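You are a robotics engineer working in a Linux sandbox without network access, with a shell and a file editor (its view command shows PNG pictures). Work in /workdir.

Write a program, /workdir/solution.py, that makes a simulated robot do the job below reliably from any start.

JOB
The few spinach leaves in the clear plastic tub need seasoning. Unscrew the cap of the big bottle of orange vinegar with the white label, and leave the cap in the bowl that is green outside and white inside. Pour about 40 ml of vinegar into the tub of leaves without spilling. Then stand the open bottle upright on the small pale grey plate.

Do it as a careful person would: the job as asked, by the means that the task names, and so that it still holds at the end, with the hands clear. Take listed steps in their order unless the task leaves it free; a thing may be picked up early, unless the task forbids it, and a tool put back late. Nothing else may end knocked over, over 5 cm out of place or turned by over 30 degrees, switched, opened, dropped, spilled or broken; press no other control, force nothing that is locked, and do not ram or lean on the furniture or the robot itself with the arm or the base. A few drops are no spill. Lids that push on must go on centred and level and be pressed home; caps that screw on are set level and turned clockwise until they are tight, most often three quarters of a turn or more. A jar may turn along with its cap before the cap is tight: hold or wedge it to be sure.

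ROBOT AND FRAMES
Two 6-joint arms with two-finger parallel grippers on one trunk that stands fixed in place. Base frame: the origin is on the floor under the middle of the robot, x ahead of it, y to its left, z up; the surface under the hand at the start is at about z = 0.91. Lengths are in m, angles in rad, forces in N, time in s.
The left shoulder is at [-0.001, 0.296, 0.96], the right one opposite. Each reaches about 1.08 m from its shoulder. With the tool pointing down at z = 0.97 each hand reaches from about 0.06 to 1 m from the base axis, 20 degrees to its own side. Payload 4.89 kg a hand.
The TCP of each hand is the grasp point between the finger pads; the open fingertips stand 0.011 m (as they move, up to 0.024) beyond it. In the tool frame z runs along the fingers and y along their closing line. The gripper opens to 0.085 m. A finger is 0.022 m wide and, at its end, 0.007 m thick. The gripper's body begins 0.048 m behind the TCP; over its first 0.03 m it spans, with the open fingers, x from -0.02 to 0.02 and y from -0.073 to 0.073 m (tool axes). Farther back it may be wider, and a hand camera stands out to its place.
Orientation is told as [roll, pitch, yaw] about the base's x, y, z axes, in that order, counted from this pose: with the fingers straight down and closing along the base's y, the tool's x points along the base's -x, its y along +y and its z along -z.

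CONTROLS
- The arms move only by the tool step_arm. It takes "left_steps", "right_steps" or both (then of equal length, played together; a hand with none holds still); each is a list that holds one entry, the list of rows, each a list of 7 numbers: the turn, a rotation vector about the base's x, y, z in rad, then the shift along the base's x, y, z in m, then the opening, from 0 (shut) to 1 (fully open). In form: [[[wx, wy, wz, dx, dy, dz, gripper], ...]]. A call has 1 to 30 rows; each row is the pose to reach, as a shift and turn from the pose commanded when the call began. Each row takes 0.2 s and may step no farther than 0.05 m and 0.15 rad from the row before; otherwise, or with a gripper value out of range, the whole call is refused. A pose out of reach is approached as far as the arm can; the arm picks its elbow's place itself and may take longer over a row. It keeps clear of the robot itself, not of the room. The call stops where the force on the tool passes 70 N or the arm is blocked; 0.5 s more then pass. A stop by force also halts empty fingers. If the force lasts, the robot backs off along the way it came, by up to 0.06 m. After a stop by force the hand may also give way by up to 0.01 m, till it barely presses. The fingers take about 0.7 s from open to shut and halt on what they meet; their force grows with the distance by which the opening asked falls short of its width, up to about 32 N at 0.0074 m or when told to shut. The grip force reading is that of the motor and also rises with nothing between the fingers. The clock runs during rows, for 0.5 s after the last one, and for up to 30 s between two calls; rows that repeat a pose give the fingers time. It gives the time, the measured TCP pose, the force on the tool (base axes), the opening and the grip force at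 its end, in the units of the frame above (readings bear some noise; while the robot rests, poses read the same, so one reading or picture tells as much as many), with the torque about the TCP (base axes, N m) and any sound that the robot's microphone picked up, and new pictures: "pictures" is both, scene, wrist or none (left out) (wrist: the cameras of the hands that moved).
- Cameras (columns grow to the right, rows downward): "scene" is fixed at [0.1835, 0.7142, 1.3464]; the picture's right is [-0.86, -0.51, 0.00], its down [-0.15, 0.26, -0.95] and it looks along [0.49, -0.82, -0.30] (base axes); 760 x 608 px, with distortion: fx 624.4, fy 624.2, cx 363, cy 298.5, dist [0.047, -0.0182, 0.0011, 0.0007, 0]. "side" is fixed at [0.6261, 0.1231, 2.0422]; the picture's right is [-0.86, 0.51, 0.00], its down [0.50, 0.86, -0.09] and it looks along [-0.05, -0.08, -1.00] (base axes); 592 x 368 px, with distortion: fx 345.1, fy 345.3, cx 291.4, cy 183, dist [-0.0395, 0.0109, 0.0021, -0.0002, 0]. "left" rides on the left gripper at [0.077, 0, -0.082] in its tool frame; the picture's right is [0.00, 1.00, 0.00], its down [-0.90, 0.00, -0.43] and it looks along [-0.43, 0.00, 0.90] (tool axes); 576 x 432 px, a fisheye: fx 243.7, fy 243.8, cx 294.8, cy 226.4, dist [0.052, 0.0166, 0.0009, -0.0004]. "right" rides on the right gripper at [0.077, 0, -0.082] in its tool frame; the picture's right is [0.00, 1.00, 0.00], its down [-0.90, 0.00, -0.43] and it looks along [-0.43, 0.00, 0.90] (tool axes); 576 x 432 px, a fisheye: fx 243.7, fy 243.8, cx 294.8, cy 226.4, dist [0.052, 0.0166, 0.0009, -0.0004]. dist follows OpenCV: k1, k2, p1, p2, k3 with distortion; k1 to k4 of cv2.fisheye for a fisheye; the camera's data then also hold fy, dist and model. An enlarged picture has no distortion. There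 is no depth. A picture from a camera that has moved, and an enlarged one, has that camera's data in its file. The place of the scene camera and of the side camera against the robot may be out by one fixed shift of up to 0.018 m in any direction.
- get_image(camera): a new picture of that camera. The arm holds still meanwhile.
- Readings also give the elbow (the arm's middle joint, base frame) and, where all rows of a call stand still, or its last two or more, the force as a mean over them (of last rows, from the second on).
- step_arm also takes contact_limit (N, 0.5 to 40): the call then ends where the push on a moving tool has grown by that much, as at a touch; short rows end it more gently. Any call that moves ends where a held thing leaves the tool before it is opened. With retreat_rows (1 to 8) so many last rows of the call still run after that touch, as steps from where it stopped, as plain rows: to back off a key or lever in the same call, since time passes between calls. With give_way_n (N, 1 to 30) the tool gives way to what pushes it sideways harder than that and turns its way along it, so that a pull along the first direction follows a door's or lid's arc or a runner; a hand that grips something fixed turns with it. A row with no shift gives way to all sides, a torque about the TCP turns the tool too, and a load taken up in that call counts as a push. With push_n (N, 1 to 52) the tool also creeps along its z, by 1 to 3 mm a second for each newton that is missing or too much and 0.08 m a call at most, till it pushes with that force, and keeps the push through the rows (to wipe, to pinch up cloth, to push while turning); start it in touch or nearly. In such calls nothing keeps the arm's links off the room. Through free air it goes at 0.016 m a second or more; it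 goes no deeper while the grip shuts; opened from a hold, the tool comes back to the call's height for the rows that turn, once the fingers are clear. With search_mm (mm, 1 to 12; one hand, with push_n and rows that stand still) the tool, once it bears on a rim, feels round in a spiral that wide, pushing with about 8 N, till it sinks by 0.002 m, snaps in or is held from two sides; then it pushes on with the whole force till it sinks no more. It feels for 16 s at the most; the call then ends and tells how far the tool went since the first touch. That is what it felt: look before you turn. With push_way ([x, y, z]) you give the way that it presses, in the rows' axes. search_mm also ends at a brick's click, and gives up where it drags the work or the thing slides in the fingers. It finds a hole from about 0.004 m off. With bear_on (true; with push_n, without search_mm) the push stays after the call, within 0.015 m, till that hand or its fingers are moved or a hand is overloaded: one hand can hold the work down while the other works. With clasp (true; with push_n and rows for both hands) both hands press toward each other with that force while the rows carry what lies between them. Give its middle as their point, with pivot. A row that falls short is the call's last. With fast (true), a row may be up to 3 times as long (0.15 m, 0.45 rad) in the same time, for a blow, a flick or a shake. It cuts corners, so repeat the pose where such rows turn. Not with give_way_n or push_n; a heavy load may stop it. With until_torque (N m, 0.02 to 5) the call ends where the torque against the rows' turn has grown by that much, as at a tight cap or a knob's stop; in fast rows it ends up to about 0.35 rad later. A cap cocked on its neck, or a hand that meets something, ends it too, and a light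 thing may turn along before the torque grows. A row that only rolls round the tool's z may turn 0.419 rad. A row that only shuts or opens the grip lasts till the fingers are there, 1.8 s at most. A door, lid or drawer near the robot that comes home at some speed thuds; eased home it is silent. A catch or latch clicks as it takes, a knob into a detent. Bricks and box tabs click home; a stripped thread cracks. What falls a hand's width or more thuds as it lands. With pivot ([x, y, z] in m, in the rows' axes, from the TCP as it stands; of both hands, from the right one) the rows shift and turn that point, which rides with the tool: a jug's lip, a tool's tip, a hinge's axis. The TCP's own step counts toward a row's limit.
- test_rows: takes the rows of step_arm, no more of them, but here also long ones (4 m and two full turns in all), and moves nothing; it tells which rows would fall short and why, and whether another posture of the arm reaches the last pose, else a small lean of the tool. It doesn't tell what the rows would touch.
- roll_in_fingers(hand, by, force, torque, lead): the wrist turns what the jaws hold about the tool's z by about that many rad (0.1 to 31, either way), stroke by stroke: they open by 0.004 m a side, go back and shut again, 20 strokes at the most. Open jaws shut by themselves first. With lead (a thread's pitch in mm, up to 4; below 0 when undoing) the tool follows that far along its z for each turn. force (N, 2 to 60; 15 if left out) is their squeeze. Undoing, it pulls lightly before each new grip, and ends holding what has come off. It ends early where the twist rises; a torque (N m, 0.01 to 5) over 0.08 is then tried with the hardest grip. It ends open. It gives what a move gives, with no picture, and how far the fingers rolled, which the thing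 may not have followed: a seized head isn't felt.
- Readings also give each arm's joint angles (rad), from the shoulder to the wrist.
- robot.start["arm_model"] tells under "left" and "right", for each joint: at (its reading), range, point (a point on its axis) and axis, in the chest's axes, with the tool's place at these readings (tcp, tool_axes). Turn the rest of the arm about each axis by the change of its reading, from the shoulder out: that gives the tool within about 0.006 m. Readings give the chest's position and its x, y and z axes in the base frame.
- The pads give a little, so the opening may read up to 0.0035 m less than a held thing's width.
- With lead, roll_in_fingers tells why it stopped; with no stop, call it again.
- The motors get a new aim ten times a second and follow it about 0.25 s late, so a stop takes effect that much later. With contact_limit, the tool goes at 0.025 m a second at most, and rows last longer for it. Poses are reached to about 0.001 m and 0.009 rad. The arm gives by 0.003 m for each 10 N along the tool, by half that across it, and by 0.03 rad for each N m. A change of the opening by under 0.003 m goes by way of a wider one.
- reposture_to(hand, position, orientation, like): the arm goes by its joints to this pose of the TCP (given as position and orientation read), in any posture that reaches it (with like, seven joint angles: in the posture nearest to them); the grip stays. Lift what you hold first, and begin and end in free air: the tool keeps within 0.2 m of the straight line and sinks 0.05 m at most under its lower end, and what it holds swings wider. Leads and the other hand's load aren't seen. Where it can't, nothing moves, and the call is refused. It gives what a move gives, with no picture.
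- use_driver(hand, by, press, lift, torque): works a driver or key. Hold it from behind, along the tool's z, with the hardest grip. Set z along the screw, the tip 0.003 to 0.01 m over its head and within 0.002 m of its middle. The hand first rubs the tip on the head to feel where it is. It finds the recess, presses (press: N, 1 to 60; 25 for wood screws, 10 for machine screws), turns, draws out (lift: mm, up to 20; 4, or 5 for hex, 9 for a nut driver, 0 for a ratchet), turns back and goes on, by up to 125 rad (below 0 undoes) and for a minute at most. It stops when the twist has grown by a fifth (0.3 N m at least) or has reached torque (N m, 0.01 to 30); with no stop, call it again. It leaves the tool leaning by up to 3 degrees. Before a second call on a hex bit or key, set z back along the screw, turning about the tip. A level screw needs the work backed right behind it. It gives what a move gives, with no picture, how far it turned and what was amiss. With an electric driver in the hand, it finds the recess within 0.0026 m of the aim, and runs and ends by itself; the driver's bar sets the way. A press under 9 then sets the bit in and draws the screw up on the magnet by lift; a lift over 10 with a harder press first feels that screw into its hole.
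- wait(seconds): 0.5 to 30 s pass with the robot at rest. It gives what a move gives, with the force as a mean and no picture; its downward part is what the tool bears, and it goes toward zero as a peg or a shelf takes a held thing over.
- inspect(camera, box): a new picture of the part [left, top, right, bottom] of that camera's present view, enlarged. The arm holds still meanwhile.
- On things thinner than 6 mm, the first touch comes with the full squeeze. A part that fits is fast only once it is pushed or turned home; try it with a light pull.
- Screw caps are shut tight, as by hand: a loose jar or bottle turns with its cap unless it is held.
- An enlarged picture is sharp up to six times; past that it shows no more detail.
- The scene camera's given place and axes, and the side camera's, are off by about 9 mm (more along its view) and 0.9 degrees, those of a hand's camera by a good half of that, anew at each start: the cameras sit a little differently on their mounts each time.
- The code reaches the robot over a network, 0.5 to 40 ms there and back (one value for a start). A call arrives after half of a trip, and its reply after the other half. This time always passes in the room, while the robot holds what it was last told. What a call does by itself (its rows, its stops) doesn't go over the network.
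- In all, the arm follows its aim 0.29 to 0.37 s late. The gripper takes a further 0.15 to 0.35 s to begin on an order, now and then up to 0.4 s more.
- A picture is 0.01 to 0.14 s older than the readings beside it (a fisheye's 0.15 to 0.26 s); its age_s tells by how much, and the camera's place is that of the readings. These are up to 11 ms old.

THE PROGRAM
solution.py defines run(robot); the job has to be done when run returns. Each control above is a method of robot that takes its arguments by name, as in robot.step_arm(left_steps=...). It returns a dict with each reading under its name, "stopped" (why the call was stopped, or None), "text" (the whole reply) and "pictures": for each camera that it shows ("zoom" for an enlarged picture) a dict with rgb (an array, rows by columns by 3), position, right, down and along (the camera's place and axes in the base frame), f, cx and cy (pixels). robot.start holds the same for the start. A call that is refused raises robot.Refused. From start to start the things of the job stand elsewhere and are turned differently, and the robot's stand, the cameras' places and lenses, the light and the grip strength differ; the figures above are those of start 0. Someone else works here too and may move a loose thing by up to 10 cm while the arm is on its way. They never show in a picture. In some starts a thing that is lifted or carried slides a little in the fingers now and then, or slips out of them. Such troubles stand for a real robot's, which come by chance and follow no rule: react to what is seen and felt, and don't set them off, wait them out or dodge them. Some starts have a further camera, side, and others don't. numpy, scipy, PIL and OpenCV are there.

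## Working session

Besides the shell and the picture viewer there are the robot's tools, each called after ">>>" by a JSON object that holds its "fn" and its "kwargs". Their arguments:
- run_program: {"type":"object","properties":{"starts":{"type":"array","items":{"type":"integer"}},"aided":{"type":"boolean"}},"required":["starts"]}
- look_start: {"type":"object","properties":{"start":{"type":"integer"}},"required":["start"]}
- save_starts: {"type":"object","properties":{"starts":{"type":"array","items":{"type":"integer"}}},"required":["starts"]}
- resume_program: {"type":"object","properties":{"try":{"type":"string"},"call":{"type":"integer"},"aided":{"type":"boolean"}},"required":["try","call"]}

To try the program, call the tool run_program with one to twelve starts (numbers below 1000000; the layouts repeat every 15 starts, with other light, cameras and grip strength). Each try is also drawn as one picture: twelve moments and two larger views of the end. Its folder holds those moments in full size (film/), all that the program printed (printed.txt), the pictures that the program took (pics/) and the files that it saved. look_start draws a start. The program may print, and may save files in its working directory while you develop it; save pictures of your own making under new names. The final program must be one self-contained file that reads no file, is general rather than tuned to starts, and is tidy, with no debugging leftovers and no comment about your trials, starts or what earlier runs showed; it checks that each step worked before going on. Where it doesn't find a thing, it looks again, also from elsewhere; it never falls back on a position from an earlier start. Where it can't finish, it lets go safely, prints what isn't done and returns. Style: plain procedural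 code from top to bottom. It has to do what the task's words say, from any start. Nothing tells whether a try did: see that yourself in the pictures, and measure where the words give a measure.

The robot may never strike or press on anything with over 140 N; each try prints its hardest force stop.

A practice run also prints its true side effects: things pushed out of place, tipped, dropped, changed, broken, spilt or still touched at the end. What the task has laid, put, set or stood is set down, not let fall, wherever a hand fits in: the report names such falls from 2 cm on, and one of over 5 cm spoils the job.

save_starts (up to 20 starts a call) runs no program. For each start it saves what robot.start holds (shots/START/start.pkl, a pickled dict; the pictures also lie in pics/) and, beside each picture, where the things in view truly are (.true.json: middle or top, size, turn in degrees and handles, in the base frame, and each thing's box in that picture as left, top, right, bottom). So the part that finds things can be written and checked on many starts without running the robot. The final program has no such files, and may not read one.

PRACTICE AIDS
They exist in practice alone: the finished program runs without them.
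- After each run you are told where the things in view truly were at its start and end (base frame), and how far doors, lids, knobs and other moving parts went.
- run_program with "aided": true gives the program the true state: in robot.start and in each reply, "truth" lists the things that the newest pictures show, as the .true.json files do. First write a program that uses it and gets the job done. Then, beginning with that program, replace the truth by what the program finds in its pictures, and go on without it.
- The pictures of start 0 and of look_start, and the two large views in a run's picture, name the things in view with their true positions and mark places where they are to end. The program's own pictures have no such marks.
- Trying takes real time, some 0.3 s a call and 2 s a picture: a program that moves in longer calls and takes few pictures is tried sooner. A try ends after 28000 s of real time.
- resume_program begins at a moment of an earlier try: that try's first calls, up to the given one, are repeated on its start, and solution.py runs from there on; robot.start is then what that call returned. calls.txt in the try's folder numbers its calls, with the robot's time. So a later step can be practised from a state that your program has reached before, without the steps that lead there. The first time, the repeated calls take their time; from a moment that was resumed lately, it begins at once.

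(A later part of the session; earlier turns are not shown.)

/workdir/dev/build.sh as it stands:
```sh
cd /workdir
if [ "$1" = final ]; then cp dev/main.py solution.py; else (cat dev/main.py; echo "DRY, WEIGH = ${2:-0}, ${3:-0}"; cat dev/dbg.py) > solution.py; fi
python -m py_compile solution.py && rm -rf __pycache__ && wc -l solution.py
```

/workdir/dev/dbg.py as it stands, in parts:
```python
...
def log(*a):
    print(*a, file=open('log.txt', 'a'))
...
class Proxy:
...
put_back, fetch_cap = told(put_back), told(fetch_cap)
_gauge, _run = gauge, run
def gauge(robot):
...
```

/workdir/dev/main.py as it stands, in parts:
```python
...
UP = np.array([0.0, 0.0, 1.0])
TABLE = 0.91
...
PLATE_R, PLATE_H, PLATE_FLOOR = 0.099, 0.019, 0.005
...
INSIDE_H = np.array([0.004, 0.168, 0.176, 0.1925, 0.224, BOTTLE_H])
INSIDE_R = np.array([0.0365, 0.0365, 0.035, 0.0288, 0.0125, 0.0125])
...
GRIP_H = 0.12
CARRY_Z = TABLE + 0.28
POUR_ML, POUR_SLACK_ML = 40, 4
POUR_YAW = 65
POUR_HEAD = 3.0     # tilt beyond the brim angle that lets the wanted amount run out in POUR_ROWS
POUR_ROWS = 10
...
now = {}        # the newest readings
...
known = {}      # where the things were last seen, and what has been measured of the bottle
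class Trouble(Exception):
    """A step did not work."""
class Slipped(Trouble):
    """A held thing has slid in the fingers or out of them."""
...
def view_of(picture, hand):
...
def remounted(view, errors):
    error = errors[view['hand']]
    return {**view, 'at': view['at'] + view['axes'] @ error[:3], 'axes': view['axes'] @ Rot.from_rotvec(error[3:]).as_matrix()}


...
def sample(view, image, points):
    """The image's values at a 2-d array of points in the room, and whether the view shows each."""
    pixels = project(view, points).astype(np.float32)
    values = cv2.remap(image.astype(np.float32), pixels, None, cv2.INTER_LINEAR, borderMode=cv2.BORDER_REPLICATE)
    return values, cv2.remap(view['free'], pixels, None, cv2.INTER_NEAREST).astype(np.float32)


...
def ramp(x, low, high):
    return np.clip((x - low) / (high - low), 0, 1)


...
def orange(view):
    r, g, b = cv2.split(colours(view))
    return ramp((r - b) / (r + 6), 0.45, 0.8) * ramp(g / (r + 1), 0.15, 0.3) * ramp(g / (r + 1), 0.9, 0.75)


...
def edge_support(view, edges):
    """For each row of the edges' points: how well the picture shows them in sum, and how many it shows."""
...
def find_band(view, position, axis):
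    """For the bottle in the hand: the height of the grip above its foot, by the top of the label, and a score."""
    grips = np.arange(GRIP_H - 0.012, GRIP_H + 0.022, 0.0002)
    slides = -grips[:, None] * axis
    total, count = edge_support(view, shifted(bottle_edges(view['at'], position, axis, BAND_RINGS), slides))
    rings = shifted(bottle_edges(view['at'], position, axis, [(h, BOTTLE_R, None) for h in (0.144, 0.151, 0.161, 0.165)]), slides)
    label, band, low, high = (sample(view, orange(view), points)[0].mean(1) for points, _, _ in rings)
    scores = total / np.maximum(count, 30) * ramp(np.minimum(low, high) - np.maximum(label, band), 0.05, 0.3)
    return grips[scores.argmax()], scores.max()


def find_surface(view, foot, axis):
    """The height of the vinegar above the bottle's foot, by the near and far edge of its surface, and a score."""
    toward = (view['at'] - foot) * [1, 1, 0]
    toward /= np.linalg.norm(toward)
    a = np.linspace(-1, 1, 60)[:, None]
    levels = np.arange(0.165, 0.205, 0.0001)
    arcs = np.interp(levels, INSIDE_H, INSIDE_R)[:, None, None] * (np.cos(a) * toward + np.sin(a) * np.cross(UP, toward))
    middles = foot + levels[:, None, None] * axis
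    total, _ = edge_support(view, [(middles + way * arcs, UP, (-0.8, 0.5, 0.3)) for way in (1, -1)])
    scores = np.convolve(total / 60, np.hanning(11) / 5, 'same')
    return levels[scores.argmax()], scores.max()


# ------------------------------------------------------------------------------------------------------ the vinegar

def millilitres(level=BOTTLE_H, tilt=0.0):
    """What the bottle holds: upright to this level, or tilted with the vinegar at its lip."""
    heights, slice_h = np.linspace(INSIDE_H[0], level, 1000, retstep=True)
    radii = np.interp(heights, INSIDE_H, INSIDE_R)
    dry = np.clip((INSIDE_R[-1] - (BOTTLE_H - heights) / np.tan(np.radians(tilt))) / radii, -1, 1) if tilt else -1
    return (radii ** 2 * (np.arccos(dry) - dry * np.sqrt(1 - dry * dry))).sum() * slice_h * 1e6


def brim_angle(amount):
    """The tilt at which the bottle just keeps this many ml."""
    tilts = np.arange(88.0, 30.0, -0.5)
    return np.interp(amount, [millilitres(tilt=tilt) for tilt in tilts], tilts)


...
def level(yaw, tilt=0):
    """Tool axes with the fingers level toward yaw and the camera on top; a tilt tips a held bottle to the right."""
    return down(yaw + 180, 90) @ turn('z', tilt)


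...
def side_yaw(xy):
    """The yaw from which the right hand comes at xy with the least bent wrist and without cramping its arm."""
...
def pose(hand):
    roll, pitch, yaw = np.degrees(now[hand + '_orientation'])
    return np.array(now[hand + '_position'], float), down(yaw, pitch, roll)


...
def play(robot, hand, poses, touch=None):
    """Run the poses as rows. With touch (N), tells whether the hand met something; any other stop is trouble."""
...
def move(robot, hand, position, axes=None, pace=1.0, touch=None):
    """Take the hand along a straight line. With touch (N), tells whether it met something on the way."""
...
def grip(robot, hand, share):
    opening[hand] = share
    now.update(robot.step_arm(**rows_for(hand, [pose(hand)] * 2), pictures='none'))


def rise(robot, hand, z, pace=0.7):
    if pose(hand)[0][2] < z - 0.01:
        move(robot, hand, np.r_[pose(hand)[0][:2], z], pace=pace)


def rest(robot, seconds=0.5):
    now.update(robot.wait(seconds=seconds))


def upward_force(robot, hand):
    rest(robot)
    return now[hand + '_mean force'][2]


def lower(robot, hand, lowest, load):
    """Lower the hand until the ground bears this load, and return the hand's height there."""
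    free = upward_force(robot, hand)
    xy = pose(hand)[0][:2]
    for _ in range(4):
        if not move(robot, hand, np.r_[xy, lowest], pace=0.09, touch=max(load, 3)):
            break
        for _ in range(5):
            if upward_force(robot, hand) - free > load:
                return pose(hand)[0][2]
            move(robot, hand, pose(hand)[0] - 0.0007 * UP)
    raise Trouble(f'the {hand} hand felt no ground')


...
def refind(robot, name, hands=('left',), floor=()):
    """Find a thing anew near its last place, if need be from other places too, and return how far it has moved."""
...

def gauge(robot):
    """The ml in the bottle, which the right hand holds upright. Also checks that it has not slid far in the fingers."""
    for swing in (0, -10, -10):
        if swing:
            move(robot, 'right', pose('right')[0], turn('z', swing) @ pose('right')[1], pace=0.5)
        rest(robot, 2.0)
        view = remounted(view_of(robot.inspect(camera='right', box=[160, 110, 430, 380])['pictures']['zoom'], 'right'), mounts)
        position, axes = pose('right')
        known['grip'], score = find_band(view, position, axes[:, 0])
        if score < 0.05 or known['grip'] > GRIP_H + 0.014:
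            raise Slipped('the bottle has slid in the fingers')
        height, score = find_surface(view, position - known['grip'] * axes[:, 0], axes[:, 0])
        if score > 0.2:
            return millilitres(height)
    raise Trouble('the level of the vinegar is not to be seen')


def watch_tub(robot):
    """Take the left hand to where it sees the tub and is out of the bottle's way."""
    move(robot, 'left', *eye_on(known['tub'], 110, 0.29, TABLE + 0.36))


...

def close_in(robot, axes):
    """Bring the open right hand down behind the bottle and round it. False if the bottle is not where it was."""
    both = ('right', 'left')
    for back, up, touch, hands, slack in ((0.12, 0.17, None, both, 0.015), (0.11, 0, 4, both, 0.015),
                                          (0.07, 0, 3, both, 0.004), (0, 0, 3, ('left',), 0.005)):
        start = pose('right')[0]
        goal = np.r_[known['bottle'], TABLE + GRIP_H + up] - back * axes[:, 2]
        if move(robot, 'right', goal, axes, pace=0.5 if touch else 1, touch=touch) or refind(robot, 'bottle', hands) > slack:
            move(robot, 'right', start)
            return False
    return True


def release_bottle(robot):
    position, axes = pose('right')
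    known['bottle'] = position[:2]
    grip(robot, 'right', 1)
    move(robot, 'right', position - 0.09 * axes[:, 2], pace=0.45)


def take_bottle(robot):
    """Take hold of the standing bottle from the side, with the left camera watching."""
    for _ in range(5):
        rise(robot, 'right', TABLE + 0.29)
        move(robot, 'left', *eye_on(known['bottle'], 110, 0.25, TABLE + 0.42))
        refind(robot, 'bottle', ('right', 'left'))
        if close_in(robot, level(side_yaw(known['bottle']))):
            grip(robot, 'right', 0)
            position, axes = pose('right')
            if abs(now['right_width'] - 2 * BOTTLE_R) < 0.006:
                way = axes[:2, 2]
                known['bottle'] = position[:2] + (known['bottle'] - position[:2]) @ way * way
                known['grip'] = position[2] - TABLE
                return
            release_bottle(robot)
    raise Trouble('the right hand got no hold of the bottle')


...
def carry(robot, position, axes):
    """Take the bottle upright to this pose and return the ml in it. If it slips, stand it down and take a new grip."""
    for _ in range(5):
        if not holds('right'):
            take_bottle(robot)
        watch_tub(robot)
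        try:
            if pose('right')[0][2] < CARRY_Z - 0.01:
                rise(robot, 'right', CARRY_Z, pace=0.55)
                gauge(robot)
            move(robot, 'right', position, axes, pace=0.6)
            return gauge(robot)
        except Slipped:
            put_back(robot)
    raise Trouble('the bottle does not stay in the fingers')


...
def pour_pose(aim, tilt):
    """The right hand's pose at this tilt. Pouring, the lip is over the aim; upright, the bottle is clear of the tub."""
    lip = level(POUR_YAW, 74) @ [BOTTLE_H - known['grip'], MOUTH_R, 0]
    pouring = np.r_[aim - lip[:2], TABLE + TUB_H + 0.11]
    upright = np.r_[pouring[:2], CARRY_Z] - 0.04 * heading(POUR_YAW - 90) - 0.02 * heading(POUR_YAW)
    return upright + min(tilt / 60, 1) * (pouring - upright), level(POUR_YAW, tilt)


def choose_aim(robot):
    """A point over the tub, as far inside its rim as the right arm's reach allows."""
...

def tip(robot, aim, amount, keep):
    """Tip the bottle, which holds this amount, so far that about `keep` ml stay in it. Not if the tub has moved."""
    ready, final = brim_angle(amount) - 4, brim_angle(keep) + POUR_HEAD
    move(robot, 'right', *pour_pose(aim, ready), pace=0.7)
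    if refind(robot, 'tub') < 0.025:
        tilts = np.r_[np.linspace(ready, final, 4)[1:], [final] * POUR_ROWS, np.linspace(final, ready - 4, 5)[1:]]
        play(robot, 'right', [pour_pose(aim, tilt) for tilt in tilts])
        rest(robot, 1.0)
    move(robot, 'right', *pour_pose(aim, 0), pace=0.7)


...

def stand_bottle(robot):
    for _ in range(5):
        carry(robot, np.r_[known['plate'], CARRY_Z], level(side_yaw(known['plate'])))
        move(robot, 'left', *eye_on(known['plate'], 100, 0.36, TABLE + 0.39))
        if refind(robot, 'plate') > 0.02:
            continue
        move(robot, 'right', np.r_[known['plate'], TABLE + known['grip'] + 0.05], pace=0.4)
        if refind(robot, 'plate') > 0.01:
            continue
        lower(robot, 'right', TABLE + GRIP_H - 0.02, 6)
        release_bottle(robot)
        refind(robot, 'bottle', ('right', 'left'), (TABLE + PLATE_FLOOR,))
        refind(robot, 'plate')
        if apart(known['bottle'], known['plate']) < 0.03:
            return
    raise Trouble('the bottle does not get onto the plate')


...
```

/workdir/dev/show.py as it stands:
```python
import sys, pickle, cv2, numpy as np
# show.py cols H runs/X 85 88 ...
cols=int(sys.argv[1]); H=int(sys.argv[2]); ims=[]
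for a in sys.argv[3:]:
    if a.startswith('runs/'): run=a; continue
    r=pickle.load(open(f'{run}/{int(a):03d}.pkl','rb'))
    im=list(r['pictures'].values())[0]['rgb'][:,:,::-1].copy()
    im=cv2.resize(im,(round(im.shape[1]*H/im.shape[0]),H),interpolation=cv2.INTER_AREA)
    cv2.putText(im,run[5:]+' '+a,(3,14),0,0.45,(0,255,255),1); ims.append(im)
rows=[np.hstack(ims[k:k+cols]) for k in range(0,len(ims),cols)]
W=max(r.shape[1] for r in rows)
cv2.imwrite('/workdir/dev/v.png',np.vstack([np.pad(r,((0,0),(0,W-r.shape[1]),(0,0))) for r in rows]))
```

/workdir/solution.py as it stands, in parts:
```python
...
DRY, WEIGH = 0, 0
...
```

```bash
cd /workdir; python - <<'E'
import glob,re
for run in sorted(glob.glob('runs/010_*')):
    L=open(run+'/log.txt').read()
    out=[]
    for m in re.finditer(r'in hand bottle \[([^\]]*)\] (\d+)\n\s+find_band \[([^\]]*)\]',L):
        e=[float(x) for x in m[1].split()]; g,s=[float(x) for x in m[3].split()]
        out.append('%.0f/%s>%.0f(%.2f)'%(124.5-e[0]*1e3,m[2],g*1e3,s))
    print(run[5:],' '.join(out))
E
```

```text
010_start20 121/0>118(0.14) 122/1>119(0.19) 122/0>119(0.20) 122/1>119(0.17)
010_start21 120/0>118(0.27) 126/5>131(0.19) 137/7>132(0.06) 152/9>108(-0.00) 122/0>119(0.27) 127/5>131(0.28)
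010_start22 122/0>120(0.23) 122/0>120(0.22) 122/0>120(0.23) 121/0>120(0.27)
010_start23 122/0>121(0.17) 121/0>121(0.17) 121/0>121(0.16) 121/0>120(0.23)
010_start24 123/0>122(0.25) 122/0>121(0.25) 123/1>121(0.23) 122/0>122(0.27)
010_start25 122/0>123(0.16) 122/0>122(0.18) 122/0>121(0.15) 122/0>123(0.16) 121/0>123(0.17) 122/0>122(0.22)
010_start26 122/0>118(0.28) 122/1>117(0.28) 122/0>118(0.27) 122/0>118(0.31)
010_start27 123/0>120(0.14) 122/0>122(0.11) 123/0>122(0.11) 134/4>139(0.12) 121/0>117(0.15) 121/1>117(0.16)
010_start28 121/0>117(0.17) 121/0>117(0.15) 120/0>117(0.16) 125/0>121(0.15)
010_start29 121/0>118(0.20) 121/0>119(0.21) 120/0>119(0.18) 126/0>125(0.17)
010_start30 122/0>119(0.16) 130/1>131(0.18) 129/0>132(0.21) 139/3>127(0.05) 139/3>142(0.01) 170/3>142(0.01) 122/0>119(0.15) 122/0>121(0.15)
010_start31 121/0>119(0.11) 126/0>122(0.13) 126/0>121(0.12) 134/3>139(0.12) 122/0>124(0.21) 122/0>125(0.22)
```

```bash
cd /workdir; python dev/show.py 6 260 runs/010_start21 90 103 107 runs/010_start30 83 142 146 187 runs/010_start27 88 105 runs/010_start31 87 107 runs/010_start20 85 2>&1 | tail -1; grep -h inspect runs/010_start31/log.txt runs/010_start27/log.txt | cut -c1-4 | tr '\n' ' '
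```

```text
FileNotFoundError: [Errno 2] No such file or directory: 'runs/010_start30/083.pkl'
87 i 90 i 103  107  150  153  85 i 88 i 101  105  148  151  
```

```bash
cd /workdir; grep -h inspect runs/010_start30/log.txt | cut -c1-4 | tr '\n' ' '; python dev/show.py 6 260 runs/010_start21 90 103 107 runs/010_start30 $(grep -h inspect runs/010_start30/log.txt | cut -d' ' -f1 | sed -n 4,6p) runs/010_start27 88 105 runs/010_start31 87 107 runs/010_start20 85
```

```text
113  116  129  142  146  187  227  230  
```

View /workdir/dev/v.png

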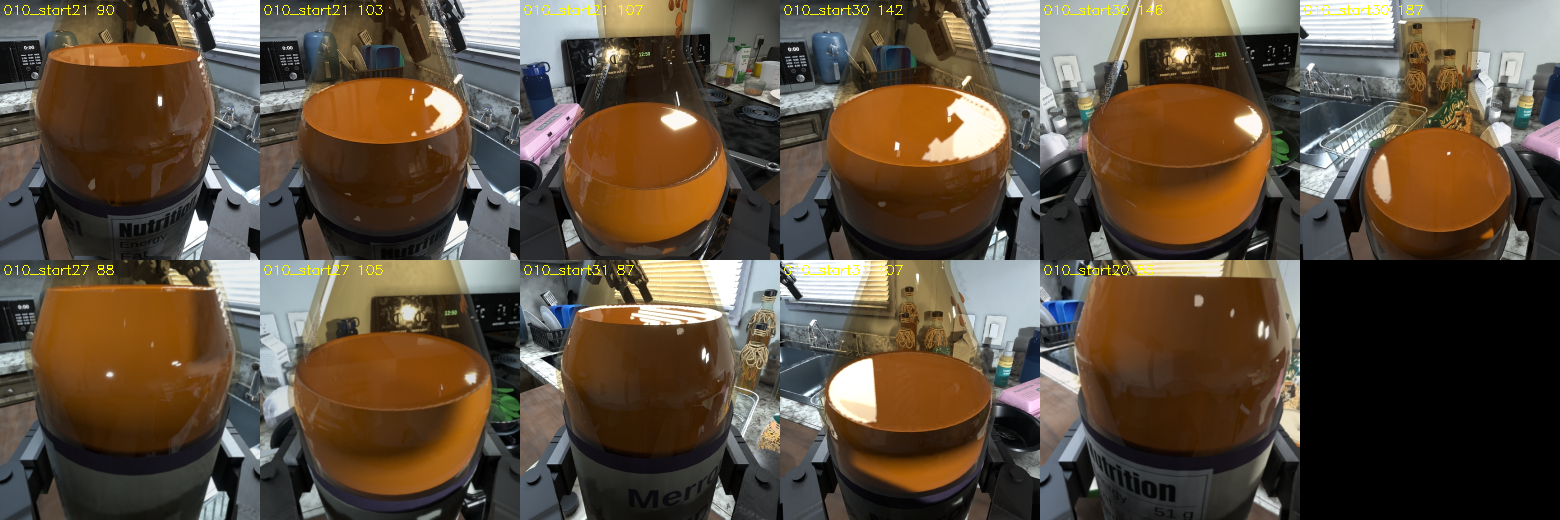

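```bash
cd /workdir; cp dev/main.py dev/main_v1.py; python - <<'E'
s=open('dev/main.py').read()
def rep(a,b):
    global s
    assert s.count(a)==1,(s.count(a),a)
    s=s.replace(a,b)
def between(a,b,new):
    global s
    i=s.index(a); j=s.index(b,i)
    s=s[:i]+new+s[j:]
rep("POUR_ML, POUR_SLACK_ML = 40, 4\n","POUR_ML, POUR_SLACK_ML = 40, 8\nNEWTON_PER_ML = 0.0099\n")
rep('''"""For the bottle in the hand: the height of the grip above its foot, by the top of the label, and a score."""''',
    '''"""How far this point of the bottle's axis lies above its foot, by the top of the label, and a score."""''')
between("def find_surface(","# ------------------------------------------------------------------------------------------------------ the vinegar",
'''def find_surface(view, foot):
    """The height of the vinegar in the standing bottle, by the upper outline of the orange, and a score."""
    toward = (view['at'] - foot) * [1, 1, 0]
    toward /= np.linalg.norm(toward)
    a = np.linspace(-1, 1, 60)[:, None]
    levels = np.arange(0.16, 0.215, 0.0001)
    radii = np.interp(levels, INSIDE_H, INSIDE_R) * np.sign(foot[2] + levels - view['at'][2])
    arcs = foot + levels[:, None, None] * UP + radii[:, None, None] * (np.cos(a) * toward + np.sin(a) * np.cross(UP, toward))
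    total, _ = edge_support(view, [(arcs, UP, (-0.8, 0.5, 0.3))])
    below = np.minimum.accumulate(sample(view, orange(view), arcs - 0.002 * UP)[0].mean(1))
    scores = np.convolve(total / 60, np.hanning(11) / 5, 'same') * ramp(below, 0.2, 0.5)
    return levels[scores.argmax()], scores.max()


''')
between("def upward_force(","def lower(",'''def upward_force(robot, hand, seconds=0.5):
    rest(robot, seconds)
    return now[hand + '_mean force'][2]


def weigh(robot):
    """The load on the right hand, in ml of vinegar. The force is noisy, so it takes a long mean."""
    return -np.mean([upward_force(robot, 'right', 30) for _ in range(2)]) / NEWTON_PER_ML


''')
between("def gauge(robot):","def watch_tub(",'''def close_up(robot, box):
    rest(robot)
    return remounted(view_of(robot.inspect(camera='right', box=box)['pictures']['zoom'], 'right'), mounts)


def gauge(robot):
    """The ml in the bottle that stands before the right hand, or None if its level is not to be seen."""
    view = close_up(robot, [220, 30, 370, 180])
    middle = np.r_[known['bottle'], TABLE + GRIP_H]
    above, band_score = find_band(view, middle, UP)
    height, score = find_surface(view, middle - above * UP)
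    return millilitres(height) if min(band_score, score) > 0.1 else None


def check_grip(robot):
    """Measure where the right fingers are on the bottle, which must not have slid far."""
    view = close_up(robot, [160, 110, 430, 380])
    position, axes = pose('right')
    known['grip'], score = find_band(view, position, axes[:, 0])
    if score < 0.05 or known['grip'] > GRIP_H + 0.014:
        raise Slipped('the bottle has slid in the fingers')


''')
between("def close_in(","def release_bottle(",'''def close_in(robot, axes):
    """Bring the open right hand down behind the bottle and round it. False if the bottle is not where it was.

    At the lowest stop the camera is just below the vinegar's surface; there the bottle's contents are gauged.
    """
    both = ('right', 'left')
    for back, up, touch, hands, slack in ((0.12, 0.17, None, both, 0.015), (0.11, -0.025, 4, both, 0.015),
                                          (0.07, 0, 3, both, 0.004), (0, 0, 3, ('left',), 0.005)):
        start = pose('right')[0]
        goal = np.r_[known['bottle'], TABLE + GRIP_H + up] - back * axes[:, 2]
        good = not move(robot, 'right', goal, axes, 0.5 if touch else 1, touch) and refind(robot, 'bottle', hands) < slack
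        if good and up < 0 and not known.get('ml'):
            good = known['ml'] = gauge(robot)
        if not good:
            move(robot, 'right', start)
            return False
    return True


''')
rep('''    for _ in range(5):
        rise(robot, 'right', TABLE + 0.29)''','''    for swerve in (0, 0, -8, 8, -16):
        rise(robot, 'right', TABLE + 0.29)''')
rep("level(side_yaw(known['bottle']))):\n            grip","level(side_yaw(known['bottle']) + swerve)):\n            grip")
rep('''"""Take the bottle upright to this pose and return the ml in it. If it slips, stand it down and take a new grip."""''',
    '''"""Take the bottle upright to this pose. If it slips, stand it down and take a new grip."""''')
rep('''                gauge(robot)
            move(robot, 'right', position, axes, pace=0.6)
            return gauge(robot)''','''                check_grip(robot)
            move(robot, 'right', position, axes, pace=0.6)
            return check_grip(robot)''')
between("def tip(","def stand_bottle(",'''def poise(robot):
    """Hold the bottle upright beside the tub, and return the point to pour on."""
    watch_tub(robot)
    refind(robot, 'tub')
    aim = choose_aim(robot)
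    carry(robot, *pour_pose(aim, 0))
    return aim


def tip(robot, amount, keep):
    """Tip the bottle, which holds this amount, so far that about `keep` ml stay in it. False if the tub has moved."""
    ready, final = brim_angle(amount) - 4, brim_angle(keep) + POUR_HEAD
    aim = poise(robot)
    if refind(robot, 'tub') > 0.025:
        return False
    move(robot, 'right', *pour_pose(aim, ready), pace=0.7)
    in_place = refind(robot, 'tub') < 0.025
    if in_place:
        tilts = np.r_[np.linspace(ready, final, 4)[1:], [final] * POUR_ROWS, np.linspace(final, ready - 4, 5)[1:]]
        play(robot, 'right', [pour_pose(aim, tilt) for tilt in tilts])
        rest(robot, 1.0)
    move(robot, 'right', *pour_pose(aim, 0), pace=0.7)
    return in_place


def pour(robot):
    """Pour by the tilt that the gauged contents call for, check by weight and top up if too little ran out."""
    poise(robot)
    before, poured, keep = weigh(robot), 0, known['ml'] - POUR_ML
    for _ in range(6):
        if tip(robot, known['ml'] - poured, keep):
            poured = before - weigh(robot)
            if poured > POUR_ML - POUR_SLACK_ML:
                print(f'Poured about {poured:.0f} ml.')
                return
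            keep -= (POUR_ML - POUR_SLACK_ML - poured) / 2
    raise Trouble(f'only about {poured:.0f} ml ran out')


''')
open('dev/main.py','w').write(s)

d=open('dev/dbg.py').read()
i=d.index('_gauge, _run = gauge, run')
d=d[:i]+'''_gauge, _weigh, _run = gauge, weigh, run
def gauge(robot):
    ml = _gauge(robot); log('   GAUGE', ml); print('gauge', ml and round(ml, 1), end='; '); return ml
def weigh(robot):
    w = 1000 - 40 * known.get('dry', 0) if DRY else _weigh(robot); log('   WEIGHT', w); print('weight', round(w, 1), end='; '); return w
def run(robot):
    robot = Proxy(robot)
    _run(robot)
    if WEIGH and known.get('ml'):
        move(robot, 'right', pose('right')[0] - 0.02 * pose('right')[1][:, 2] - 0.03 * UP)
        refind(robot, 'bottle', ('right', 'left'), (TABLE + PLATE_FLOOR,)); gauge(robot)
'''
open('dev/dbg.py','w').write(d)
E
sh dev/build.sh dev 0 1
```

```text
982 solution.py
```

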